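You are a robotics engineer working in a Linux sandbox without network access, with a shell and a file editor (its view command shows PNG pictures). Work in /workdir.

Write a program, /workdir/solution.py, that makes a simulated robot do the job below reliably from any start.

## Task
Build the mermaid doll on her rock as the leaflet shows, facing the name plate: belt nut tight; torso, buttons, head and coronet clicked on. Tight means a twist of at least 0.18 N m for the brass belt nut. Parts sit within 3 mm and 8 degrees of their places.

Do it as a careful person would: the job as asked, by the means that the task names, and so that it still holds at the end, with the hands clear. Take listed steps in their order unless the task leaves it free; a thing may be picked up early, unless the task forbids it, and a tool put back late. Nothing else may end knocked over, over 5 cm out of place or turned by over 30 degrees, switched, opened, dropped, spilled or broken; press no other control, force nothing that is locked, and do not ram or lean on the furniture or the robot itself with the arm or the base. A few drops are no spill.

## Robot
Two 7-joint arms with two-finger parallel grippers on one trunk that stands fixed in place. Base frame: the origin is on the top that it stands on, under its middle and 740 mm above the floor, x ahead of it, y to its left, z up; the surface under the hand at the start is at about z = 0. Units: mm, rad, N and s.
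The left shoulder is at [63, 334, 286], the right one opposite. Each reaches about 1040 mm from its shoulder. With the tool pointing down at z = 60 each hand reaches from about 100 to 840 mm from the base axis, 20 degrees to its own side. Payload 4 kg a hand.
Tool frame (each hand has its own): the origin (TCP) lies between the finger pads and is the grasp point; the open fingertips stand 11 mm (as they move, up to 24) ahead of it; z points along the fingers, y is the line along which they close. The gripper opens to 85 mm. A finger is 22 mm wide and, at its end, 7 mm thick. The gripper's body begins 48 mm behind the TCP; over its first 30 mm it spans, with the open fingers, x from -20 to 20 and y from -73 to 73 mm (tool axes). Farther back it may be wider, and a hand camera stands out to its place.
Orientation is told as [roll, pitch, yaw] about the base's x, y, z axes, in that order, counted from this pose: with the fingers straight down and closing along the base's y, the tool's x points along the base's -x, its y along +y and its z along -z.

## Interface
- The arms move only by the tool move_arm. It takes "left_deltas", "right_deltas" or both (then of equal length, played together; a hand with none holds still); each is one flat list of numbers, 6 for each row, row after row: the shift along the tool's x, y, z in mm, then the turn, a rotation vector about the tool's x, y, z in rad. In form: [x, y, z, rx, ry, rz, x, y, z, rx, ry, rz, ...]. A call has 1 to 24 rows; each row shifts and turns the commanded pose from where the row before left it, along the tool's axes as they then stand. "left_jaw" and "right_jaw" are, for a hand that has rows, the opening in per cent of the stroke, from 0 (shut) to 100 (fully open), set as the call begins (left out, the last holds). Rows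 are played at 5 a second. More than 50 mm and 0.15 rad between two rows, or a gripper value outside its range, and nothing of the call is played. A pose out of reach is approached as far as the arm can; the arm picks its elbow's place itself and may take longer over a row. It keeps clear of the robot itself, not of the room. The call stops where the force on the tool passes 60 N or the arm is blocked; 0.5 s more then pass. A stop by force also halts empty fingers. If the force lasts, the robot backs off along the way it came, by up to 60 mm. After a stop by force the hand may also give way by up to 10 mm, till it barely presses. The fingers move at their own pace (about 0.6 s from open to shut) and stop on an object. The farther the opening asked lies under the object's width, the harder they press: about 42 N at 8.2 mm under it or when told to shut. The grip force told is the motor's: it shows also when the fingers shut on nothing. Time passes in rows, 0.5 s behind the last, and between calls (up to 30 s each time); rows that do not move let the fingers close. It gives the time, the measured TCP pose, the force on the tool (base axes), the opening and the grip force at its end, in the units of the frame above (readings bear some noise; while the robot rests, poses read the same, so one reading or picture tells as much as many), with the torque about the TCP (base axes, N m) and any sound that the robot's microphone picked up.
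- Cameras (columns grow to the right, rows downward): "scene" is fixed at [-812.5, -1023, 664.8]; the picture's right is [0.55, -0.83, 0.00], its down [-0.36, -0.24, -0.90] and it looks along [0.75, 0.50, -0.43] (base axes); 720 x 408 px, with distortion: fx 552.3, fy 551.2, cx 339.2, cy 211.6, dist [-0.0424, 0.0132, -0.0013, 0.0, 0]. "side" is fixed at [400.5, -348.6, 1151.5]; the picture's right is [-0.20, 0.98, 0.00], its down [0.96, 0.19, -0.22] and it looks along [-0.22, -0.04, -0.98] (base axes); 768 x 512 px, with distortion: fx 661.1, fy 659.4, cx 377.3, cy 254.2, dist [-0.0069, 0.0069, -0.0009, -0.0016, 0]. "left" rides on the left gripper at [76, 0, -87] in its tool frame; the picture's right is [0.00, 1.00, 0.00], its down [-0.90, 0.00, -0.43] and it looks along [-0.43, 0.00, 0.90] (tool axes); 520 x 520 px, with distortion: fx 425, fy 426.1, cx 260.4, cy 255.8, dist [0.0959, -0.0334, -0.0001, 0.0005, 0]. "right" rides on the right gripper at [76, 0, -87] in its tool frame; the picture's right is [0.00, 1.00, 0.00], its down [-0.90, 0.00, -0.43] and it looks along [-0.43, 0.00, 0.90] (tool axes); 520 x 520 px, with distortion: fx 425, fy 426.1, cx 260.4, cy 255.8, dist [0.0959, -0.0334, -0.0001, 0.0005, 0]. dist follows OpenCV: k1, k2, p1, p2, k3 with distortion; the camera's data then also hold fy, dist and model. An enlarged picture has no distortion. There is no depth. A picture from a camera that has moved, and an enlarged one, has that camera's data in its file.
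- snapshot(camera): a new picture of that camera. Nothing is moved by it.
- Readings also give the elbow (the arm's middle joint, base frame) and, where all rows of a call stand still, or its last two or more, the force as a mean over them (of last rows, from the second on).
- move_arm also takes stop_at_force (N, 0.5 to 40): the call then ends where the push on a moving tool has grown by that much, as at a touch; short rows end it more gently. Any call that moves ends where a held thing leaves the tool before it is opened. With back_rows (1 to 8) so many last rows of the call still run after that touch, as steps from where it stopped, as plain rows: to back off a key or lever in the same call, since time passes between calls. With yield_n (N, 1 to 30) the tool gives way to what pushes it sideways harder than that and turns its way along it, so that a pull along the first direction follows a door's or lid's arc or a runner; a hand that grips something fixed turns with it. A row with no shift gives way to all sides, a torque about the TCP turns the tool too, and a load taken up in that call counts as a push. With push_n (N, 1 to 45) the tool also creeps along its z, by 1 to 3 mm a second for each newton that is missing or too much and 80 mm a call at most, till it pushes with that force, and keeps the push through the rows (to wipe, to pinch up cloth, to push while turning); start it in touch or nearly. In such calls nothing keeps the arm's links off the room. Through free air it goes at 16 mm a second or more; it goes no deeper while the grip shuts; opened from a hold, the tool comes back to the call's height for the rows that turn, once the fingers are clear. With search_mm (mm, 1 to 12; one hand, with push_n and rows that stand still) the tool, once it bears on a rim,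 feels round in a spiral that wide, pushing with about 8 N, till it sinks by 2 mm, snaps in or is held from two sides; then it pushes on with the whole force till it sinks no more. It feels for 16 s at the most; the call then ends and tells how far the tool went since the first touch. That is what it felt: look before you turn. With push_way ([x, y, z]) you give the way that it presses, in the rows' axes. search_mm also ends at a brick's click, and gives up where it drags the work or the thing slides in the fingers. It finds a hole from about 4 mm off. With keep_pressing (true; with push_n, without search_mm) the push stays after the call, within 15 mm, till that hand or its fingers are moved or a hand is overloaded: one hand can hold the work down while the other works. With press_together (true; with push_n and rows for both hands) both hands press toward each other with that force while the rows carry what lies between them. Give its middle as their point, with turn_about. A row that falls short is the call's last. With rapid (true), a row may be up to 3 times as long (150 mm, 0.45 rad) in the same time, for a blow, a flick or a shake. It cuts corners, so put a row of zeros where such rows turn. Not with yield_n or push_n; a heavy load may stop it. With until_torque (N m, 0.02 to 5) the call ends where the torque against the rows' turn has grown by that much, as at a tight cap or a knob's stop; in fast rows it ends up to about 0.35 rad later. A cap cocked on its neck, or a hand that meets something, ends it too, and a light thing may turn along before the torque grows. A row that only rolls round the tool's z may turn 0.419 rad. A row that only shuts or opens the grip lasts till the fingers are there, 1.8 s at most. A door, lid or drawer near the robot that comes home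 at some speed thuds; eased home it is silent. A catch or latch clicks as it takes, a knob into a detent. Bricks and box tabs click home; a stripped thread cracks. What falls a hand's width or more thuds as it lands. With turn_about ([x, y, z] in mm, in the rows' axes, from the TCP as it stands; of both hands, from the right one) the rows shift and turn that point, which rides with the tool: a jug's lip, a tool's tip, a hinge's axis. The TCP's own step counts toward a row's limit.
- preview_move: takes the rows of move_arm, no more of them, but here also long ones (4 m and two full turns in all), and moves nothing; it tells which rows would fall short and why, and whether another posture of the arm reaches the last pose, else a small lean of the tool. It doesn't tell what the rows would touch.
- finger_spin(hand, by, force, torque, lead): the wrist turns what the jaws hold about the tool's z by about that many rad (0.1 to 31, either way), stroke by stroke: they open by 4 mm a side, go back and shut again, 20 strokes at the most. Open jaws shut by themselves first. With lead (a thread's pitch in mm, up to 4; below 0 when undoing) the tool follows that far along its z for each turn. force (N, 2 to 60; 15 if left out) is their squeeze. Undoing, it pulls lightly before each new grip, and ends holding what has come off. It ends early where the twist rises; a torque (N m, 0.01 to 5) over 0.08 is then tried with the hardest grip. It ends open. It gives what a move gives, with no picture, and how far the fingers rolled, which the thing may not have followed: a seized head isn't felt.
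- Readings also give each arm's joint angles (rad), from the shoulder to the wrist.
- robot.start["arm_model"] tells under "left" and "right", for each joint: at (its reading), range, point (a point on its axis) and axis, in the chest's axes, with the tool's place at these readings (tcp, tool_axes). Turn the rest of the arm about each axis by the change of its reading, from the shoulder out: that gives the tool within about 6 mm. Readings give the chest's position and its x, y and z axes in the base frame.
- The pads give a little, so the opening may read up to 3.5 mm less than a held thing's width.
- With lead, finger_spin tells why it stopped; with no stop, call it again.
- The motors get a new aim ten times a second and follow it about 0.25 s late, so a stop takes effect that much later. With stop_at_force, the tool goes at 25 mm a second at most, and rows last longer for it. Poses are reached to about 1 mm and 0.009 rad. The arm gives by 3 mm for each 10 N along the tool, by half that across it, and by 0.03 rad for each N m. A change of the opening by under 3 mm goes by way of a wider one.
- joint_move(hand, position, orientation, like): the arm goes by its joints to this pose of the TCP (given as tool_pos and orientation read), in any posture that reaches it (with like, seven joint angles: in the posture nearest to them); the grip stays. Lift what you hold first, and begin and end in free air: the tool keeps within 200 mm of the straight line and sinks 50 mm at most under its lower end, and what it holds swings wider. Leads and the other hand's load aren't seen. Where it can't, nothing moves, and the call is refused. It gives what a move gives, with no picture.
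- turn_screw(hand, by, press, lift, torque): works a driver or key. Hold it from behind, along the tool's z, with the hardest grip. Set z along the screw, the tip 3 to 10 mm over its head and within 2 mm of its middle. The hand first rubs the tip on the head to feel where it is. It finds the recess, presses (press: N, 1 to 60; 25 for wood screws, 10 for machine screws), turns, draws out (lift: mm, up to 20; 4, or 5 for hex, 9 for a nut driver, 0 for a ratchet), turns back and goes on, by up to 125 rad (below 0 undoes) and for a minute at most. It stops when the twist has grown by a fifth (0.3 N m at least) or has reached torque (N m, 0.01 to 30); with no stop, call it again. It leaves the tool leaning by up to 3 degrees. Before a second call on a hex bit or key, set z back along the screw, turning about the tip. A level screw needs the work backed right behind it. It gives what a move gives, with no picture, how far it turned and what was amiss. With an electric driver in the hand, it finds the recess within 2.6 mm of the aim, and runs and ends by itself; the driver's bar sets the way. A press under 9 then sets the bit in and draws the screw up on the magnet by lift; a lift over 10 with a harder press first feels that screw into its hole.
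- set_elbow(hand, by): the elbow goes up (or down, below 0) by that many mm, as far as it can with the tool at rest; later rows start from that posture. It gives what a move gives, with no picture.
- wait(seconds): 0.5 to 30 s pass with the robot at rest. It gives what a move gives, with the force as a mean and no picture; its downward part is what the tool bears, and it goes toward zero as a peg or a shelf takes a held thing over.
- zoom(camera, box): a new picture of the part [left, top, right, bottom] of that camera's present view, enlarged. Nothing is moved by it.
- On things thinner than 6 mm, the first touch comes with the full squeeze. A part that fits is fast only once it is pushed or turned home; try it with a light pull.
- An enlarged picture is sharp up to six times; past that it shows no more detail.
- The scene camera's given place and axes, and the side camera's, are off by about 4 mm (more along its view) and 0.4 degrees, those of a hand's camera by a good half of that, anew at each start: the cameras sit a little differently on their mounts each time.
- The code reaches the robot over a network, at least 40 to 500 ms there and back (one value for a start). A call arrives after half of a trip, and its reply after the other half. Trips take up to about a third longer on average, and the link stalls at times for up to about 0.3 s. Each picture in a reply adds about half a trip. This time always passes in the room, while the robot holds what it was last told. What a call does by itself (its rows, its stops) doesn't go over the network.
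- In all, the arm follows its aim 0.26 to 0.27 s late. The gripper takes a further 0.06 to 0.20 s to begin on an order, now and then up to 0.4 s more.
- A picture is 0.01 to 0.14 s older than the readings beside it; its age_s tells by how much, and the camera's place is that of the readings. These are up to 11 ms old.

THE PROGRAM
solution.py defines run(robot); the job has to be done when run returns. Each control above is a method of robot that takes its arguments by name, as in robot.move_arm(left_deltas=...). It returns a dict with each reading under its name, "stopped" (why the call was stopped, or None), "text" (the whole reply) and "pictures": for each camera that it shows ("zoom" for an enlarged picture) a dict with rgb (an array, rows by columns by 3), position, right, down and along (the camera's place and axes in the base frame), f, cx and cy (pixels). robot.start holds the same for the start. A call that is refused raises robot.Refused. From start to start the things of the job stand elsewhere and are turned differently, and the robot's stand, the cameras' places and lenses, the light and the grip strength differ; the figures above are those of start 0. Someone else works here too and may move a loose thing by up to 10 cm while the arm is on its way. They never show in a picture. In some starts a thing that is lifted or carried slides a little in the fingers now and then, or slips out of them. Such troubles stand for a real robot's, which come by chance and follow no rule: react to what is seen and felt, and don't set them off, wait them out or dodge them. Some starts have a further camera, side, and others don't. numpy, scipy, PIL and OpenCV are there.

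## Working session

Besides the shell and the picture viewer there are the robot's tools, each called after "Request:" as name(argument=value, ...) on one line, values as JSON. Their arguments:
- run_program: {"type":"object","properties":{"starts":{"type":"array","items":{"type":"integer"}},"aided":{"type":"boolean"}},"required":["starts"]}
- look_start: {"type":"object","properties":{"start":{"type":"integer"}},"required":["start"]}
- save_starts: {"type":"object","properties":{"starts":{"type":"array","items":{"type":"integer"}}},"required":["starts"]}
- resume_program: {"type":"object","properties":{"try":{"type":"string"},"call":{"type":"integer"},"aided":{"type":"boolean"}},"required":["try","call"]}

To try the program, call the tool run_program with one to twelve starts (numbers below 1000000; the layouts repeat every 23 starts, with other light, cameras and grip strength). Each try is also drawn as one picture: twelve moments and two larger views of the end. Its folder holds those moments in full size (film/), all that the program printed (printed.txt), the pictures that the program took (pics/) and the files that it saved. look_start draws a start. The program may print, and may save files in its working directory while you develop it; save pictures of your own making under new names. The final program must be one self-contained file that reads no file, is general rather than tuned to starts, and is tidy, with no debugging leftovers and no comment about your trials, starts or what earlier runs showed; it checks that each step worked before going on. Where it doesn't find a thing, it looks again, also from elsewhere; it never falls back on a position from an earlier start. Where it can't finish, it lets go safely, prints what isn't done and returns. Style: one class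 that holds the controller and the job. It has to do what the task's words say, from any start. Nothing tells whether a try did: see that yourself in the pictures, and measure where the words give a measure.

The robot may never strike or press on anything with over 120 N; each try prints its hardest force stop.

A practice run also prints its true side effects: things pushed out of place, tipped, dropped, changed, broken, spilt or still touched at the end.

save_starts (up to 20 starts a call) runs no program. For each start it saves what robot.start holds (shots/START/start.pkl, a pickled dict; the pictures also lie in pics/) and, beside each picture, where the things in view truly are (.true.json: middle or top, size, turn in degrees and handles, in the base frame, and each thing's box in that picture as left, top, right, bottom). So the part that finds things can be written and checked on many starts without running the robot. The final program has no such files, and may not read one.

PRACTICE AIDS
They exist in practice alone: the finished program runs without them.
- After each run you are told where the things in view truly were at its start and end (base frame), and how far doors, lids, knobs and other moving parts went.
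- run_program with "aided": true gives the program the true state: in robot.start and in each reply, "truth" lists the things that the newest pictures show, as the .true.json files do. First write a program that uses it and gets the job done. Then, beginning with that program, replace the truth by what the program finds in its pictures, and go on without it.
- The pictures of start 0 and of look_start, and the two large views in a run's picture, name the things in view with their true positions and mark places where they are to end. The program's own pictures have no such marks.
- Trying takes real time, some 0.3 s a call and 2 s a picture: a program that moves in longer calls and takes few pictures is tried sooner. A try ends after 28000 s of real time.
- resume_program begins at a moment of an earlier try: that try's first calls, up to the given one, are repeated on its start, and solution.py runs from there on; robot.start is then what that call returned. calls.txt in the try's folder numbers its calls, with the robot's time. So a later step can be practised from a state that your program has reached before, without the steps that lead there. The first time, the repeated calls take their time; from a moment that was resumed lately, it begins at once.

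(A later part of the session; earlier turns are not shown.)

```bash
cd /workdir; cat src/30_room.py src/60_find.py
```

```text
    # ------------------------------------------------------------------ the arm's reach and the room it needs

    def posture(self, hand, pose, spare=0):
        """Joint angles (radians) with the elbow up, or None where the pose is out of reach; spare keeps a reserve."""
        reach = pose[:3, 3] - WRIST * pose[:3, 2] - SHOULDER[hand]
        length, out = np.linalg.norm(reach), np.hypot(*reach[:2])
        if not 248 + 16 * spare < length < 728 - 12 * spare or out < 105 + 15 * spare:
            return None
        bend = np.arccos((length ** 2 - UPPER_ARM ** 2 - FOREARM ** 2) / (2 * UPPER_ARM * FOREARM))
        swing = np.arctan2(reach[1], reach[0])
        lift = np.arctan2(out, reach[2]) - np.arctan2(FOREARM * np.sin(bend), UPPER_ARM + FOREARM * np.cos(bend))
        if -swing * np.sign(SHOULDER[hand][1]) > (1.7 if lift < 1 else 1.42):  # the trunk is in the way
            return None
        rest = self.frame(yaw=np.degrees(swing), pitch=np.degrees(lift + bend))[:3, :3].T @ pose[:3, :3] * [-1, -1, 1]
        if abs(rest[1, 2]) < 0.03:
            wrist = 0.0, np.arctan2(rest[0, 2], rest[2, 2]), np.arctan2(-rest[1, 0], rest[1, 1])
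        else:
            wrist = -np.arctan2(rest[1, 2], rest[0, 2]), np.arccos(rest[2, 2]), -np.arctan2(rest[2, 1], -rest[2, 0])
        if (np.abs([swing, *wrist]) > np.array([2.7, 2.1, 2.03, 3.0]) - 0.08 * spare).any():
            return None
        angles = np.array([swing, lift, 0, bend, *wrist])
        return angles * ([-1, 1, -1, 1, -1, 1, -1] if hand == "left" else 1)

    def chain(self, hand, angles):
        """The elbow's place and the tool's pose at these joint angles."""
        q = np.degrees(angles) * ([-1, 1, -1, 1, -1, 1, -1] if hand == "left" else 1)
        elbow = self.frame(*SHOULDER[hand], q[0], q[1]) @ self.frame(0, 0, UPPER_ARM, -q[2], q[3])
        return elbow[:3, 3], elbow @ self.frame(0, 0, FOREARM, -q[4], q[5]) @ self.frame(0, 0, WRIST, 180 - q[6])

    @staticmethod
    def fingertip(opening):
        """How far the fingertips stand ahead of the TCP."""
        return np.sqrt(57.15 ** 2 - (opening / 2 - 5.5) ** 2) - 32.55

    def hand_boxes(self, opening):
        """The +y half of the hand as boxes in the tool's frame: pad, finger, links, palm, plug, camera."""
        tip, half = self.fingertip(opening), opening / 2
        return np.array([
            [-11, 11, half, half + 7, tip - 38, tip], [-9, 9, half + 7, half + 14, tip - 38, tip - 5],
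            [-19, 19, half + 1, half + 33, tip - 56, tip - 37], [-20, 20, 0.6 * half + 2, half + 40, -60, tip - 56],
            [-20, 20, 0, 30, -95, -48], [-20, 20, 0, 73, -95, -60], [-56, -37, 0, 18, -120, -81],
            [63, 96, 0, 14, -117, -81], [36, 70, 0, 5, -126, -100], [30, 78, 0, 45, -160, -135]])

    def hand_gap(self, pose, opening, points):
        """The least distance of points from the hand and the wrist."""
        local = (points - pose[:3, 3]) @ pose[:3, :3]
        out = np.hypot(local[:, 0], local[:, 1])
        near = (out < 130) & (local[:, 2] < 55)
        local, out = local[near], out[near]
        if not len(local):
            return 30.0
        local[:, 1] = np.abs(local[:, 1])
        boxes = self.hand_boxes(opening)
        beyond = np.maximum(boxes[:, ::2] - local[:, None], local[:, None] - boxes[:, 1::2])
        gap = (np.linalg.norm(np.maximum(beyond, 0), axis=-1) + np.minimum(beyond.max(-1), 0)).min()
        for radius, first, last in ((38, -200, -92), (55, -370, -200)):
            along = np.maximum(np.maximum(first - local[:, 2], local[:, 2] - last), 0)
            gap = min(gap, np.hypot(np.maximum(out - radius, 0), along).min())
        return min(gap, 30.0)

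    def hand_corners(self, pose, opening):
        half = np.vstack([list(itertools.product(*box.reshape(3, 2))) for box in self.hand_boxes(opening)])
        wrist = [(x, y, z) for x in (-45, 45) for y in (-45, 45) for z in (-200, -280, -360)]
        return self.carry(pose, np.vstack([half, half * [1, -1, 1], wrist]))

    def obstacles(self, *without):
        """Points on the known things that aren't in a hand; a lost doll counts where it was last seen."""
        poses = {name: self.missing[name] for name in ("rock", *self.mounted) if name in self.missing}
        poses.update(self.poses)
        return np.vstack([np.zeros((0, 3))]
                         + [self.carry(pose, self.clouds[name]) for name, pose in poses.items() if name not in without])

    def room_gap(self, corners, wary=True):
        """The least distance from the robot's columns, the leaflets, the wall and, if wary, the other kit's side."""
        radius = np.interp(corners[:, 2], [40, 130, 200, 400, 1400], [47, 51, 62, 62, -938])
        gaps = [np.hypot(*(corners[:, :2] - shoulder[:2]).T) - radius for shoulder in SHOULDER.values()]
        gaps.append(np.hypot(*corners[:, :2].T) - 72 + np.clip(corners[:, 2] - 150, 0, 25))
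        if self.room is not None:
            across, back, height = self.carry(np.linalg.inv(self.room), corners).T
            for foot, aside in ((212, np.abs(across) - 225), (160, across + 470)):
                gaps.append(np.maximum.reduce([0.87 * (foot + 0.56 * height - back), height - 275, aside]))
            gaps += [398 - back] + [np.maximum(across + 415, height - 35)] * wary
        return min(gap.min() for gap in gaps)

    def gap(self, hand, pose, opening, points, spare=0):
        """The free room round a hand; there is none where the arm can't hold that pose."""
        angles = self.posture(hand, pose, spare)
        if angles is None:
            return -np.inf
        corners = self.hand_corners(pose, opening)
        lowest = corners[:, 2].min() + 0.5
        if lowest < 0:
            return -np.inf
        wrist = self.carry(pose, [0, 0, -WRIST])
        forearm, high = self.chain(hand, angles)[0] - wrist, points[points[:, 2] > wrist[2] - 80] - wrist
        off = high - np.clip(high @ forearm / FOREARM ** 2, 0, 1)[:, None] * forearm
        return min(self.room_gap(corners, spare == 1) - 5 * spare,
                   self.hand_gap(pose, opening, points[points[:, 2] > lowest]),
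                   np.linalg.norm(off, axis=1).min(initial=np.inf) - 55)


    # ------------------------------------------------------------------ finding things

    def turns(self, name, step):
        period = PARTS[name].period if name in PARTS else 180 if name == "boulder" else 360
        return range(0, period or 1, step)

    def rests(self, name):
        """The poses in which a part can lie on a level surface."""
        centre, period = self.weight_centre(name), 0 if name == "head" else PARTS[name].period
        points = np.vstack([piece["points"] for piece in self.shapes[name] if piece["colour"] not in FACE])
        hull = ConvexHull(points - centre)
        rim, found = hull.points[hull.vertices], [] if name in HANGING else [np.eye(4)]
        rocking = np.array([self.frame(yaw=turn, pitch=5)[:3, 2] for turn in range(0, 360, 45)])
        for *down, offset in sorted(hull.equations.tolist(), key=lambda plane: -plane[3]):
            spin = 90 - np.degrees(np.arctan2(down[1], down[0]))
            lie = self.frame(roll=-np.degrees(np.arccos(np.clip(-down[2], -1, 1)))) @ self.frame(yaw=spin)
            if (self.carry(lie, rim) @ rocking.T).min(0).max() < offset + 0.12:
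                lie = lie @ self.frame(yaw=self.wrap(spin, period or 1e-3) - spin)
                if all(max((other @ turn)[2, :3] @ lie[2, :3] for turn in self.spins(name)) < 0.9 for other in found):
                    found.append(self.shifted(lie, -self.carry(lie, centre) - UP * offset))
        return found

    def guesses(self, name, point, rest):
        """A thing at a point, lying in one way, at each turn."""
        turns = self.turns(name, 12) if abs(rest[2, 2]) > 0.99 else range(0, 360, 12)
        return [self.frame(*point, turn) @ rest for turn in turns]

    def level(self, point):
        """The height of the rock's top, the tray or the table under a point."""
        rock, tray = (np.abs(self.carry(np.linalg.inv(self.poses[name]), point)[:2] - middle) / size
                      if name in self.poses else np.full(2, np.inf)
                      for name, middle, size in (("rock", 0, (101, 77)), ("tray", -5, (103, 123))))
        return 28.0 if np.hypot(*rock) < 1 else 8.0 if tray.max() < 1 else 0.0

    def along_sight(self, view, point, rise):
        """The shift by which a point gets higher and yet stays where it is in a view."""
        way = view["pose"][:3, 3] - point
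        return way * rise / way[2]

    def spot(self, view, name, rests=None):
        """Guesses, the best first, of where a thing stands, or lies in one of these ways, in a picture from above."""
        under = self.on_level(view, view["centre"] - [0, 30], 0)
        guesses = [guess for rest in rests or [np.eye(4)] for guess in self.guesses(name, under, rest)]
        known, found = self.company(view, *(("rock", "tray") if rests else ())), []
        for match in self.matches(view, self.shapes[name], guesses, np.inf, 10 if rests else 5, (), 20 * bool(rests)):
            place = self.middle(name, match.pose)
            pixels = self.project(view, self.carry(match.pose, self.clouds[name][::7]))
            shown = ((pixels > 0) & (pixels < PICTURE)).all(1) & (self.first_hits(view, pixels, view["hand"])[1] < 0)
            taken = name in PARTS and self.first_hits(view, self.project(view, place[None]), known)[1][0] >= 0
            far = self.room is not None and np.linalg.norm(place - self.room[:3, 3]) > (700 if rests else 560)
            barred = self.room_gap(place[None], not rests or name in ON_TRAY) < -20
            if match.score > 0.15 and shown.mean() > 0.8 and not (taken or far or barred):
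                found.append(match.pose)
        return found[:3]

    def faced(self, view, pose, span, otherwise):
        """A head's pose, turned on its axis by up to span so that its face lies where it is seen, if it is seen."""
        face, skull = ([piece for piece in self.shapes["head"] if (piece["colour"] in FACE) == kind]
                       for kind in (True, False))
        others = self.company(view, "head") + [(skull, pose)]
        match = self.best(self.fit([view], face, pose @ self.frame(yaw=turn), (0.2, 0.2, 0.2, 0, 0, 8), 2, others)
                          for turn in range(-span, span + 1, 12))
        turn = self.yaw_of(np.linalg.inv(pose) @ match.pose)
        return pose @ self.frame(yaw=turn) if match.score > SEEN else otherwise

    def shows_underside(self, view, name, pose):
        """Whether the end that is the top at this pose shows the urchin's hole or the frill's flutes."""
        radii, turn = np.arange(0, 7, 0.5) if name == "urchin" else np.arange(17, 23), np.radians(np.arange(0, 360, 2))
        rings = np.stack([np.outer(radii, of(turn)) for of in (np.cos, np.sin, np.zeros_like)], -1)
        pixels = self.project(view, self.carry(self.flipped(name, pose), rings)).astype(np.float32)
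        grey = np.log(cv2.GaussianBlur(view["rgb"].mean(-1), (0, 0), 1.5) + 0.03)
        shades = cv2.remap(grey, pixels, None, cv2.INTER_LINEAR, borderMode=cv2.BORDER_REPLICATE)
        if name == "urchin":
            return np.percentile(shades[-3:], 10) - shades[:-3].min() > 0.45
        return np.linalg.norm(np.fft.rfft(shades.mean(0))[28:70]) > 1.08

    def right_end_up(self, view, name, pose):
        """This pose or the flipped one, for the parts whose ends differ in their faces rather than their outlines."""
        sight = view["pose"][:3, 3] - self.middle(name, pose)
        facing = pose[:3, 2] @ sight / np.linalg.norm(sight)
        if abs(facing) > 0.6 and (name == "urchin" or name == "frill" and name in self.taken):
            pose = pose if facing > 0 else self.flipped(name, pose)
            return self.flipped(name, pose) if self.shows_underside(view, name, pose) else pose
        return pose

    def examine(self, hand, name, guess, doubt, turns):
        """Measure a thing that is within doubt (mm) of a guess, turned by about one of the turns."""
        view = self.close_up(hand, self.carry(guess, self.clouds[name]), doubt + 5)
        shape, others = self.shapes[name], self.company(view, name)
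        starts = [match.pose for match in self.matches(view, shape, [self.turned(guess, turn) for turn in turns],
                                                       doubt, 3, others)] if doubt > 4 else []
        lean = 3 if guess[2, 3] > 50 or self.lean_of(guess) > 1 else 0
        spread = (3, 3, 0.2 * lean, lean, lean, 6 if len(self.turns(name, 1)) > 1 or self.is_tipped(guess) else 0)
        reach = max(3, np.ptp(self.clouds[name], axis=0).max() / 20)
        near, *rest = (self.fit([view], shape, start, spread, reach, others, self.frame(*self.middle(name, start)))
                       for start in [guess] + starts)
        match = self.best([near] + [other for other in rest if other.score > near.score + 0.03])
        if name in self.missing and doubt > 4:
            match = match._replace(pose=self.right_end_up(view, name, match.pose))
            if name == "head" and not self.is_tipped(guess):
                match = match._replace(pose=self.faced(view, match.pose, 180, self.turned(match.pose, 140)))
        return match, view

    def fit_lying(self, views, name, start, others):
        """Fit a part that may lie in any way; where it would be mostly hidden, or was missed before, it counts less."""
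        match = self.fit(views, self.shapes[name], start, (4, 4, 4 if views[1:] else 1, 7, 7, 7), 3 + len(views[1:]),
                         others, self.frame(*self.middle(name, start)))
        points = self.carry(match.pose, self.clouds[name][::5])
        depths = self.first_hits(views[0], self.project(views[0], points), others)[0]
        shown = (depths > self.carry(views[0]["inverse"], points)[:, 2] - 3).mean()
        missed = sum(np.linalg.norm(points.mean(0) - place) < 20 for place in self.blanks)
        return match._replace(score=match.score * min(shown / 0.6, 1) - 0.05 * missed)

    def tipped_further(self, name, pose, lean):
        """A part's pose, tipped about its middle by so much toward each side."""
        middle = self.frame(*self.carry(pose, self.clouds[name].mean(0)))
        count = int(np.ceil((22 if name == "head" else 16) * np.sin(np.radians(lean))))
        axes = [self.frame(yaw=360 * k / count)[:3, 0] @ (pose[:3, :3].T if name == "head" else np.eye(3))
                for k in range(count)]
        return [middle @ self.twist(np.r_[0, 0, 0, np.radians(lean) * axis]) @ np.linalg.inv(middle) @ pose
                for axis in axes]

    def recognise_lying(self, hand, view, name):
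        """Find a part that may have fallen, from above and then from the side as well."""
        rests, found = self.rests(name), []
        for guess in self.spot(view, name, rests):
            point = self.middle(name, guess)
            level = next(level for level in (28, 8, 0)
                         if level <= self.level(point + self.along_sight(view, point, level)))
            shift = self.along_sight(view, point, level)
            top = self.close_up(hand, self.carry(guess, self.clouds[name]) + shift, 20)
            others = self.company(top)
            for rest in rests:
                starts = self.guesses(name, np.r_[(point + shift)[:2], level], rest)
                found += [(self.fit_lying([top], name, start.pose, others), top)
                          for start in self.matches(top, self.shapes[name], starts, 25, 2, others)]
        found.sort(key=lambda each: -each[0].score)
        if not found or found[0][0].score < 0.8 * SEEN:
            return
        first, top = found[0]
        hand = self.go_and_see(hand, self.middle(name, first.pose), 230, (15, 0, 28, -12), name)
        views = [top, self.close_up(hand, self.carry(first.pose, self.clouds[name]), 20)]
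        others = self.company(views[1])
        starts = [self.shifted(match.pose, self.along_sight(top, self.middle(name, match.pose), rise))
                  for match in [match for match, seen in found if seen is top][:6] for rise in (0, 9)]
        match = self.best(self.fit_lying(views, name, start, others) for start in starts)
        leaning = self.best(self.fit_lying(views, name, start, others)
                            for lean in range(16, 180 if name == "head" else 40, 16)
                            for start in self.tipped_further(name, match.pose, lean))
        match = leaning if leaning.score > match.score + 0.02 else match
        if match.score > SEEN:
            self.poses[name] = self.settled(views, name, match.pose)

    def settled(self, views, name, pose):
        """How a part lies whose outline fits this pose; where its ends look alike, as it was last known to."""
        likely = self.missing[name][:3, 2] if name in self.taken and name != "necklace" else UP
        if name in ("frill", "nut", "necklace") and pose[:3, 2] @ likely < 0:
            pose = self.flipped(name, pose)
        for view in views[::-1]:
            pose = self.right_end_up(view, name, pose)
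        if pose[2, 2] < 0:
            return self.flipped(name, self.levelled(name, self.flipped(name, pose)))
        return self.levelled(name, pose)

    def levelled(self, name, pose):
        """A part's pose, set flat on the level under it if it is nearly so."""
        x, y, z = self.middle(name, pose) - self.middle(name, self.frame(yaw=self.yaw_of(pose)))
        level = self.level([x, y, z])
        stands = self.lean_of(pose) < (25 if name == "urchin" else TIPPED) and abs(z - level) < 4.5
        return self.frame(x, y, level, self.yaw_of(pose)) if stands else pose

    def recognise_rock(self, hand, view):
        """Find the rock by its outline, and tell its front from its back by the pins and what stands on it."""
        before = self.missing.get("rock", np.eye(4))
        doll = {name: self.missing[name] for name in self.mounted}
        shape = self.merged(before, dict(doll, rock=before))
        for guess in self.spot(view, "boulder"):
            rough, close = self.examine(hand, "boulder", guess, 20, (-8, -4, 0, 4, 8))
            match = self.best(self.fit([close], shape, self.turned(rough.pose, back + turn), (3, 3, 0, 0, 0, 3), 5,
                                       self.company(close)) for back in (0, 180) for turn in (-5, 0, 5))
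            if match.score > SEEN:
                self.poses["rock"] = match.pose
                self.poses.update({name: match.pose @ np.linalg.inv(before) @ pose for name, pose in doll.items()})
                return

    def recognise_tray(self, hand, view):
        """Find the tray by its outline and what is still on it, and with it those parts."""
        names = [name for name in ON_TRAY if name not in self.taken]
        layout = {name: self.frame(*ON_TRAY[name]) for name in names}
        shape = self.merged(np.eye(4), dict(layout, tray=np.eye(4)))
        middle = self.frame(*self.middle("tray", np.eye(4))[:2])
        before = self.missing.get("tray")
        for guess in [before] * (before is not None) + self.spot(view, "tray"):
            rough, close = self.examine(hand, "tray", guess, 20, (-8, -4, 0, 4, 8))
            starts = [rough.pose @ middle @ self.frame(yaw=turn) @ np.linalg.inv(middle) for turn in (0, 90, 180, 270)]
            match = self.best(self.fit([close], shape, start, (3, 3, 0, 0, 0, 2), 6) for start in [guess] + starts)
            if match.score > 0.9 * SEEN:
                self.poses["tray"] = match.pose
                if before is None or np.linalg.norm(match.pose - before) > 5:
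                    self.poses.update({name: match.pose @ pose for name, pose in layout.items()})
                return

    def recognise(self, hand, view, name):
        if name == "rock":
            return self.recognise_rock(hand, view)
        if name == "tray":
            return self.recognise_tray(hand, view)
        if name in HANGING and "tray" in self.poses:
            guesses, turns = [self.poses["tray"] @ self.frame(*ON_TRAY[name])], (0, -12, 12)
        else:
            guesses, turns = [] if name in self.missing else self.spot(view, name), self.turns(name, 12)
        for guess in guesses:
            match, _ = self.examine(hand, name, guess, 16, turns)
            if match.score > SEEN:
                self.poses[name] = match.pose
                return
        if name in self.missing:
            self.recognise_lying(hand, view, name)

    def stations(self, names):
        """Places to look down on: where these things were last seen, round the rock, and along the table."""
        for name in names:
            if name in self.missing and name not in self.poses:
                yield self.missing[name][:2, 3], 420
        if self.room is not None:
            for across, back in ((-260, 0), (210, 0), (-280, 140), (-280, -130), (-120, -160), (120, -160), (280, 80)):
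                yield self.carry(self.room, [across, back, 0])[:2], 520
        for x, y in itertools.product((280, 400, 160), (20, -350, 350, -700, 700)):
            yield (x, y), 520

    def search(self, *names):
        """Look down from one place after another until all these things are found."""
        for place, distance in self.stations(names):
            point = np.r_[place, 0]
            hand = min(HANDS, key=lambda hand: np.linalg.norm(point - SHOULDER[hand]) + 200 * (hand != self.hand))
            try:
                self.go_and_see(hand, point, distance, (-25, -10))
            except Setback:
                continue
            view = self.snapshot(self.hand)
            for name in names:
                if name not in self.poses:
                    self.recognise(self.hand, view, name)
            if all(name in self.poses for name in names):
                return
        raise Setback("not found: %s" % ", ".join(name for name in names if name not in self.poses))

    def lose(self, *names):
        self.missing.update({name: self.poses.pop(name) for name in names if name in self.poses})
        if "rock" not in names:
            self.mounted = [name for name in self.mounted if name not in names]

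    def calibrate(self, hand):
        """Find how a camera sits on its mount from four views of the rock, or of parts within the hand's reach."""
        for name in [name for name in ("rock", *PARTS) if name in self.poses]:
            point = self.middle(name, self.poses[name])
            stands = [pose for cost, _, pose in self.viewpoints(hand, point, 320, (0, -25)) if cost < 3]
            rolls = np.array([self.posture(hand, pose)[6] for pose in stands])
            if len(stands) > 12 and np.ptp(rolls) > 3.5:
                break
        else:
            return
        pose, views = self.poses[name], []
        group = {name: pose} if name == "rock" else {
            other: at for other, at in self.poses.items() if other in PARTS and np.linalg.norm(at - pose) < 150}
        shape = self.merged(pose, group)
        self.use(hand)
        for roll in np.linspace(rolls.min(), rolls.max(), 4):
            self.travel(hand, stands[np.abs(rolls - roll).argmin()], STROKE)
            views.append(self.close_up(hand, self.carry(pose, np.vstack([piece["points"] for piece in shape])), 12))
        mount = self.mount[hand]
        for reach, turns in ((14, (0,)), (5, (-5, 0, 5, 175, 180, 185) if name == "rock" else (0,)), (2, (0,))):
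            match = self.best(self.fit(views, shape, self.turned(pose, turn), (4, 4, 0, 0, 0, 3), reach,
                                       camera=(3, 3, 3, 0.2, 0.2, 0.2)) for turn in turns)
            pose, mount = match.pose, mount @ match.mount
            views = [dict(view, pose=view["pose"] @ match.mount) for view in views]
        if match.score < SEEN:
            self.lose(*group)
            raise Setback("the %s camera could not be calibrated" % hand)
        self.mount[hand] = mount
        if name == "rock":
            self.poses[name] = pose

    def survey(self):
        """Find the rock, the tray and the loose parts, and calibrate both cameras."""
        if "rock" not in self.poses:
            self.search("rock")
        first = self.hand
        self.calibrate(first)
        self.room = self.poses["rock"]
        self.search("tray", *(name for name in PARTS if name not in ON_TRAY))
        self.calibrate("right" if first == "left" else "left")
```

```bash
cd /workdir; cat src/00_head.py src/01_robot.py src/04_parts.py src/05_class.py src/40_moves.py
```

```text
"""Builds the mermaid doll on her rock.

Lengths are in mm and angles in degrees, except where the robot's own calls want radians. Every thing has a frame
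with its origin at the foot of its hole or rod, z up and -y toward the name plate. Poses are 4 x 4 arrays.
"""
import itertools
from collections import Counter, namedtuple

import cv2
import numpy as np
from scipy.spatial import ConvexHull, cKDTree
from scipy.spatial.transform import Rotation


def spread_directions(count):
    """Unit vectors spread evenly over all directions."""
    level, turn = (2 * np.arange(count) + 1) / count - 1, np.arange(count) * np.pi * (3 - 5 ** 0.5)
    return np.c_[np.sqrt(1 - level ** 2) * np.cos(turn), np.sqrt(1 - level ** 2) * np.sin(turn), level]


BALL = 1.01 * spread_directions(240)
DIRECTIONS = spread_directions(2000)
UP = np.array([0.0, 0.0, 1.0])

HANDS = ("left", "right")
SHOULDER = {"left": np.array([60.0, 330.0, 286.0]), "right": np.array([60.0, -330.0, 286.0])}
UPPER_ARM, FOREARM, WRIST = 420.8, 314.3, 309.5
POINTING_DOWN = np.diag([-1.0, 1.0, -1.0, 1.0])
STROKE = 85.0
# The hand camera in the tool's frame, and its lens.
CAMERA = np.array([[0, -0.9028, -0.4301, 75.7], [1, 0, 0, 0], [0, -0.4301, 0.9028, -86.7], [0, 0, 0, 1]])
PICTURE = 520


# A grip: the point between the pads in the part's frame, the part's width there, the turns of the line along
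# which the fingers may close (0 is the part's y), and how far the hand may lean.
Grip = namedtuple("Grip", "place width closings tilt", defaults=[90])
ANY_WAY = tuple(range(0, 360, 15))
ALONG_X, ALONG_Y = (90, 270), (0, 180)
NEAR_X = tuple(turn for turn in ANY_WAY if 45 <= turn % 180 <= 135)
ARM_HUB = Grip((0, 0, 5), 16.4, ANY_WAY)
PLANT_GRIPS = [Grip((0, 0, 6), 21, ANY_WAY), Grip((0, 0, 11), 20.5, ANY_WAY)]
# A part, in the leaflet's order. host and place: where it ends; peg: how far it slides on; period: the turn that
# leaves it looking the same (0: round); tilt: how far the hand may lean while fitting it; fixing: what holds it;
# grips: the one for fitting it, then any that will do for shifting it.
Part = namedtuple("Part", "shape host place peg period tilt fixing grips")
PARTS = {
    "urchin": Part("urchin", "rock", (70, -30, 28), 10, 0, 26, None, [Grip((0, 0, 8), 30, ANY_WAY)]),
    "starfish": Part("starfish", "rock", (-70, -30, 28), 10, 72, 12, None, [Grip((5, 0, 0.2), 40, ALONG_Y)]),
    "seaweed": Part("seaweed", "rock", (72, 22, 28), 10, 360, 26, None, PLANT_GRIPS),
    "coral": Part("coral", "rock", (-72, 22, 28), 10, 360, 26, None, PLANT_GRIPS),
    "fin": Part("fin", "rock", (0, 0, 28), 149, 360, 34, None,
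                [Grip((0, 0, 4.2), 26, NEAR_X), Grip((0, -20.6, 5), 67, ALONG_Y, 12),
                 Grip((25, -49, 5), 30, (120, 300), 26), Grip((-25, -49, 5), 30, (60, 240), 26)]),
    "purple tail section": Part("purple", "rock", (0, 0, 40), 137, 0, 39, None, [Grip((0, 0, 19), 33, ANY_WAY)]),
    "blue tail section": Part("blue", "rock", (0, 0, 64), 113, 0, 39, None, [Grip((0, 0, 19), 42, ANY_WAY)]),
    "teal tail section": Part("teal", "rock", (0, 0, 88), 89, 0, 39, None, [Grip((0, 0, 19), 50, ANY_WAY)]),
    "green tail section": Part("green", "rock", (0, 0, 112), 65, 0, 39, None, [Grip((0, 0, 19), 54, ANY_WAY)]),
    "frill": Part("frill", "rock", (0, 0, 136), 41, 0, 12, None, [Grip((0, 0, 5), 56, ANY_WAY)]),
    "nut": Part("nut", "rock", (0, 0, 146), 31, 0, 0, "thread", [Grip((0, 0, 11), 28, ANY_WAY)]),
    "torso": Part("torso", "rock", (0, 0, 159.5), 17.5, 360, 12, "click",
                  [Grip((0, -0.7, 42), 30, ALONG_Y), Grip((0, 0, 14), 32, ALONG_X)]),
    "right arm": Part("right arm", "torso", (-28, 0, 44.5), 15.5, 360, 26, None,
                      [Grip((-3, 0, 5), 16, ALONG_Y), ARM_HUB, Grip((-16, 0, -15), 11, ANY_WAY)]),
    "left arm": Part("left arm", "torso", (28, 0, 44.5), 15.5, 360, 26, None,
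                     [Grip((3, 0, 5), 16, ALONG_Y), ARM_HUB, Grip((16, 0, -15), 11, ANY_WAY)]),
    "right button": Part("button", "torso", (-28, 0, 54.3), 6, 0, 12, "click", [Grip((0, 0, 5), 16, ANY_WAY)]),
    "left button": Part("button", "torso", (28, 0, 54.3), 6, 0, 12, "click", [Grip((0, 0, 5), 16, ANY_WAY)]),
    "necklace": Part("necklace", "torso", (0, 0, 56), 23.6, 30, 12, None, [Grip((0, 0, 3), 27, (15,))]),
    "head": Part("head", "torso", (0, 0, 64), 15.6, 360, 12, "click",
                 [Grip((0, 0, 25), 40.5, range(45, 136, 15)), Grip((0, 0, 24), 41, ANY_WAY)]),
    "wig": Part("wig", "head", (0, 0, 47.5), 13.2, 360, 26, None, [Grip((0, 0, -19), 56, ALONG_X)]),
    "coronet": Part("coronet", "head", (0, 0, 49.5), 11.2, 45, 12, "click", [Grip((0, 0, 11.5), 20.5, (0, 15, 30))]),
}
# Where the parts that come on the tray lie in its frame.
ON_TRAY = {
    "torso": (-66.5, 0, 8), "head": (0, 0, 8), "wig": (62.7, 0, 75), "right arm": (-34.6, 89.5, 76),
    "left arm": (24.4, 89.5, 76), "right button": (-82, -84.6, 8), "left button": (-42.8, -84.6, 8),
    "necklace": (10.2, -84.6, 8), "coronet": (62.7, -84.6, 8),
}
HANGING = ("right arm", "left arm", "wig")  # the parts that can't stand
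FREE_TO_TURN = ("urchin", "starfish", "seaweed", "coral", "fin", "wig")
FACE = ("iris", "lips", "rouge")
# How the hand may lean for a standing part and for a tipped one; above 0 the camera's side is the lower.
TILTS = (0, -6, 6, -12, 12, -26, 24, -32, 34, -38, 39)
STEEP = (0, -15, 15, -30, 30, -42, 41, 47, -52, -60)
TIPPED = 8  # the least lean of a part that doesn't count as standing
SEEN = 0.33  # the least score of a fit that counts as seeing a thing
STILL_SEEN = 0.21  # the same where a thing is known to have been a moment ago
SEATED = 2.8  # the most that a part may be measured above its seat
NUT_TORQUE = 0.25
PATIENCE = 2600  # the seconds after which the job is given up
# Where round its aim a part is tried that bears on the tip of its peg.
PECKS = [radius * np.array([np.cos(turn), np.sin(turn), 0]) for radius, count in ((0, 1), (1.4, 6), (2.6, 8))
         for turn in np.arange(count) * 2 * np.pi / count]

Match = namedtuple("Match", "pose score mount")
Choice = namedtuple("Choice", "cost hand grip width")
Load = namedtuple("Load", "name pose width")


class Setback(Exception):
    """A step did not go as planned."""


class Overdue(Exception):
    """The time allowed has run out."""


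class MermaidBuilder:
    """The controller of both arms and the job."""

    def __init__(self, robot):
        self.robot = robot
        self.readings = dict(robot.start)
        self.shapes = {name: self.shape(entries) for name, entries in SHAPES.items()}
        self.shapes.update({name: self.shapes[part.shape] for name, part in PARTS.items()})
        self.clouds = {name: self.cloud(pieces) for name, pieces in self.shapes.items()}
        self.rest_leans = {name: self.toppling(name) for name in PARTS}
        self.poses = {}  # the things that are not in a hand
        self.load = dict.fromkeys(HANDS)  # a hand's part and its pose in the tool's frame
        self.missing = {}  # where things were last seen
        self.taken = set()  # the parts that have been in a hand
        self.fallen = set()  # those that have slipped out of it
        self.mounted = []  # the parts on their pegs
        self.fast = set()  # those that have clicked or are tight
        self.fitted = set()  # those that have been checked
        self.struck = set()  # those that a falling part may have hit since
        self.raked = Counter()  # how often each part has been dragged
        self.blanks = []  # places where a part seemed to be and could not be taken
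        self.room = None  # where the rock first stood, in front of the leaflet
        self.aim = {hand: self.tool(hand) for hand in HANDS}
        self.hand = "left"  # the hand at work; the other one keeps out of its way
        self.mount = {hand: np.eye(4) for hand in HANDS}
        self.white = {}
        self.clicked = False  # whether a click has been heard since this was last cleared
        self.slipped = False  # whether a part has left the fingers since they last took one
        self.setbacks = 0  # how many there have been since then
        self.deadline = np.inf
        self.failed = []  # tool poses that an arm failed to reach
    # ------------------------------------------------------------------ moving

    def call(self, control, **arguments):
        if self.readings["time"] > self.deadline:
            raise Overdue()
        reply = getattr(self.robot, control)(**arguments)
        self.readings.update(reply)
        self.clicked |= any(sound in str(reply.get("heard")) for sound in ("snap", "click"))
        self.slipped |= "left the tool" in (reply.get("stopped") or "")
        return reply

    def tool(self, hand):
        turn = Rotation.from_euler("xyz", self.readings[hand + "_orientation"]).as_rotvec()
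        return self.twist(np.r_[self.readings[hand + "_tool_pos"], turn]) @ POINTING_DOWN

    def opening(self, hand):
        return float(np.clip(self.readings[hand + "_opening"], 0, STROKE))

    def has_slipped(self, hand):
        return bool(self.load[hand]) and (self.slipped or self.opening(hand) < self.load[hand].width - 5)

    def force(self, hand):
        return np.array(self.readings[hand + "_wrist_force"], float)

    def line(self, start, goal, step, turn=0.14):
        """Evenly spaced poses from start to goal, both included."""
        spin = self.untwist(np.linalg.inv(start) @ goal)[3:]
        shift = goal[:3, 3] - start[:3, 3]
        count = max(1, int(np.ceil(max(np.linalg.norm(shift) / step, np.linalg.norm(spin) / turn))))
        return [self.shifted(start @ self.twist(np.r_[0, 0, 0, spin * share]), shift * share)
                for share in np.linspace(0, 1, count + 1)]

    def move(self, hand, *goals, step=45.0, opening=None, rest=0, **options):
        """Go along straight lines through the goals, in rows of one length or one for each goal."""
        poses = [self.aim[hand]]
        for goal, length in zip(goals, np.broadcast_to(step, len(goals))):
            poses += self.line(poses[-1], goal, length)[1:]
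        rows = [self.untwist(np.linalg.inv(a) @ b) for a, b in zip(poses, poses[1:])] + [np.zeros(6)] * rest
        if opening is not None:
            options[hand + "_jaw"] = float(np.clip(100 * opening / STROKE, 0, 100))
        while True:
            reply = self.call("move_arm", **{hand + "_deltas": np.ravel(rows[:24]).tolist()}, **options)
            rows = rows[24:]
            if reply["stopped"] or not rows:
                break
        self.aim[hand] = self.tool(hand) if reply["stopped"] else poses[-1]
        return reply

    def jaws(self, hand, opening):
        self.move(hand, opening=opening, rest=1)

    def rise(self, hand, by, **options):
        return self.move(hand, self.shifted(self.aim[hand], UP * by), **options)

    def is_free(self, hand, poses, opening, points, margin=12.0):
        """Whether the hand and its load keep clear of everything at these poses."""
        for pose in poses:
            if self.gap(hand, pose, opening, points) < margin:
                return False
            if self.load[hand]:
                load = self.carry(pose @ self.load[hand].pose, self.clouds[self.load[hand].name])
                inside = ((points > load.min(0) - margin) & (points < load.max(0) + margin)).all(1)
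                if inside.any() or load[:, 2].min() < min(margin, 12):
                    return False
        angles = np.array([self.posture(hand, pose) for pose in poses])
        return len(poses) < 2 or np.abs(np.diff(angles, axis=0)).max() < 1.0

    def is_upright(self, hand):
        """Whether the arm stands near the elbow-up posture that the plans count on."""
        angles = self.posture(hand, self.tool(hand))
        now = np.array(self.readings[hand + "_joint angles"])
        return angles is not None and np.abs(angles - now).max() < 0.6

    def above(self, hand, pose, height, opening, points):
        """Free ways from a pose up to the travelling height, where the tool leans little; the straightest first."""
        rise, lean = UP * max(height - pose[2, 3], 0), self.lean_of(pose @ POINTING_DOWN)
        axis = np.cross(pose[:3, 2], -UP) / max(np.sin(np.radians(lean)), 1e-6)
        asides = [length * self.frame(yaw=heading)[:3, 0]
                  for length in (0, 70, 150, 260) for heading in range(0, 360 if length else 1, 45)]
        for aside, left in itertools.product(asides, (min(lean, 35), 0)[:1 + (lean > 10)]):
            top = self.shifted(pose, rise + aside)
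            top[:3, :3] = Rotation.from_rotvec(axis * np.radians(lean - left)).as_matrix() @ pose[:3, :3]
            if not self.is_free(hand, [top], opening, points, 8):
                continue
            for first in (0.5, 0.25, 0.8, 0.1, 0) if aside.any() or left < lean else (0,):
                way = [self.shifted(pose, rise * first), top]
                steps = self.line(pose, way[0], 12)[1:] + self.line(*way, 12, 0.06)[1:]
                if self.is_free(hand, steps, opening, points, 2):
                    yield way[0 if first else 1:]
                    break

    def folded(self, hand, heading):
        """The tool's pose with the arm folded up high and swung round to this heading."""
        return self.frame(*SHOULDER[hand][:2], 430, heading) @ self.frame(270, yaw=180) @ POINTING_DOWN

    def swings(self, hand, first, last, opening):
        """Poses by way of which the joints take a hand from one pose to another, clear of the room, or None."""
        folds = [self.folded(hand, np.degrees(self.posture(hand, pose)[0]) * (-1 if hand == "left" else 1))
                 for pose in (first, last)]
        for between in ([], folds[:1], folds[1:], folds):
            ends, way = [self.posture(hand, pose) for pose in (first, *between, last)], []
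            for start, end in zip(ends, ends[1:]):
                poses = np.array([self.chain(hand, angles)[1] for angles in np.linspace(start, end, 13)])
                if any(self.room_gap(self.hand_corners(pose, opening)) < 6 for pose in poses[1:]):
                    break
                bulge = np.linalg.norm((poses - np.linspace(poses[0], poses[-1], 13))[:, :3, 3], axis=1).max()
                way += [poses[-1]] if bulge < 180 else [poses[6], poses[-1]]
            else:
                return way[:-1] + [last]
        return None

    def route(self, hand, goal, opening, points):
        """The way up from where the hand is, the swings of the arm that follow, and the way down to a goal."""
        start, load = self.aim[hand], self.load[hand]
        hang = max(self.carry(load.pose, self.clouds[load.name])[:, 2].max() + 10, 30) if load else 30
        height = max(points[:, 2].max(initial=0) + hang + 65, 380 if self.room is None else 290)
        for level in (height, height + 70):
            rises = list(itertools.islice(self.above(hand, start, level, self.opening(hand), points), 3))
            for fall in itertools.islice(self.above(hand, goal, level, opening, points), 6):
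                if not rises:
                    return [self.shifted(start, UP * max(level - start[2, 3], 0))], fall[-1:], fall[::-1]
                for rise in rises:
                    swings = self.swings(hand, rise[-1], fall[-1], opening)
                    if swings:
                        return rise, swings, fall[::-1]
        self.failed.append((hand, goal))
        raise Setback("there is no free way for the %s hand" % hand)

    def straight_way(self, hand, goal, opening, points):
        """Goals that lead straight to a pose or over what lies between, if that keeps the arm in its posture."""
        start, last, wide = self.aim[hand], self.posture(hand, goal), max(opening, self.opening(hand))
        if not self.is_upright(hand) or last is None:
            return None
        change = np.abs(last - self.readings[hand + "_joint angles"])
        if change[0] > 0.9 or np.linalg.norm(self.untwist(np.linalg.inv(start) @ goal)[3:]) > 1.9:
            return None
        openings = [wide] if self.load[hand] else [wide, wide / 2, 0]
        if all(self.is_free(hand, self.line(start, goal, 15)[1:], each, points, 15) for each in openings):
            return [goal]
        for height in max(start[2, 3], goal[2, 3]) + np.arange(0, 200, 45):
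            first, second = (self.shifted(end, UP * (height - end[2, 3])) for end in (start, goal))
            if (all(self.is_free(hand, self.line(first, second, 20), each, points, 25) for each in openings)
                    and self.is_free(hand, self.line(start, first, 12)[1:], self.opening(hand), points, 2)
                    and self.is_free(hand, self.line(second, goal, 12), opening, points, 2)):
                return [first, second, goal]
        return None

    def swing(self, hand, goal):
        """Go by the joints to a pose, or else to one above it; returns whether the robot found a way."""
        for pose in (self.shifted(goal, UP * height) for height in (0, 80, 160)):
            angles = self.posture(hand, pose)
            if angles is None:
                continue
            orientation = Rotation.from_matrix((pose @ POINTING_DOWN)[:3, :3]).as_euler("xyz")
            try:
                self.check(self.call("joint_move", hand=hand, position=pose[:3, 3].tolist(),
                                     orientation=orientation.tolist(), like=angles.tolist()))
            except self.robot.Refused:
                continue
            self.aim[hand] = pose
            return True
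        return False

    def travel(self, hand, goal, opening=None):
        """Take a hand through free air: along straight lines if it can, else by its joints, high over everything."""
        points, last = self.obstacles(), self.opening(hand) if opening is None else opening
        way, changes = self.straight_way(hand, goal, last, points), abs(last - self.opening(hand)) > 3
        if way is None:
            rise, swings, fall = self.route(hand, goal, last, points)
            if np.linalg.norm(rise[-1] - self.aim[hand]) > 0.1:
                self.check(self.move(hand, *rise))
            if changes:
                self.jaws(hand, opening)
            if not [self.swing(hand, pose) for pose in swings][-1]:
                self.failed.append((hand, goal))
                raise Setback("the %s arm finds no way there" % hand)
            way = fall + [goal]
        elif len(way) > 1 and changes:
            self.check(self.move(hand, way.pop(0)))
            self.jaws(hand, opening)
        self.arrive(hand, goal, self.move(hand, *way, opening=opening, rest=2))

    def check(self, reply):
        if reply["stopped"]:
            raise Setback("a move was stopped: %s" % reply["stopped"])

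    def arrive(self, hand, goal, reply):
        """Make sure that a hand has got to its goal."""
        self.check(reply)
        for _ in range(2):
            miss = self.untwist(np.linalg.inv(self.tool(hand)) @ goal)
            if np.linalg.norm(miss[:3]) < 6 and np.linalg.norm(miss[3:]) < 0.04:
                return
            self.aim[hand] = self.tool(hand)
            self.check(self.move(hand, goal, step=5, stop_at_force=10, rest=2))
        self.aim[hand] = self.tool(hand)
        self.failed.append((hand, goal))
        raise Setback("the %s hand fell short" % hand)

    def park(self, hand):
        """Fold an arm away on its own side."""
        goal = self.folded(hand, 105 if hand == "left" else -105)
        if np.linalg.norm(self.tool(hand)[:3, 3] - goal[:3, 3]) > 30:
            self.travel(hand, goal, None if self.load[hand] else STROKE)

    def use(self, hand):
        self.park("right" if hand == "left" else "left")
        self.hand = hand
```

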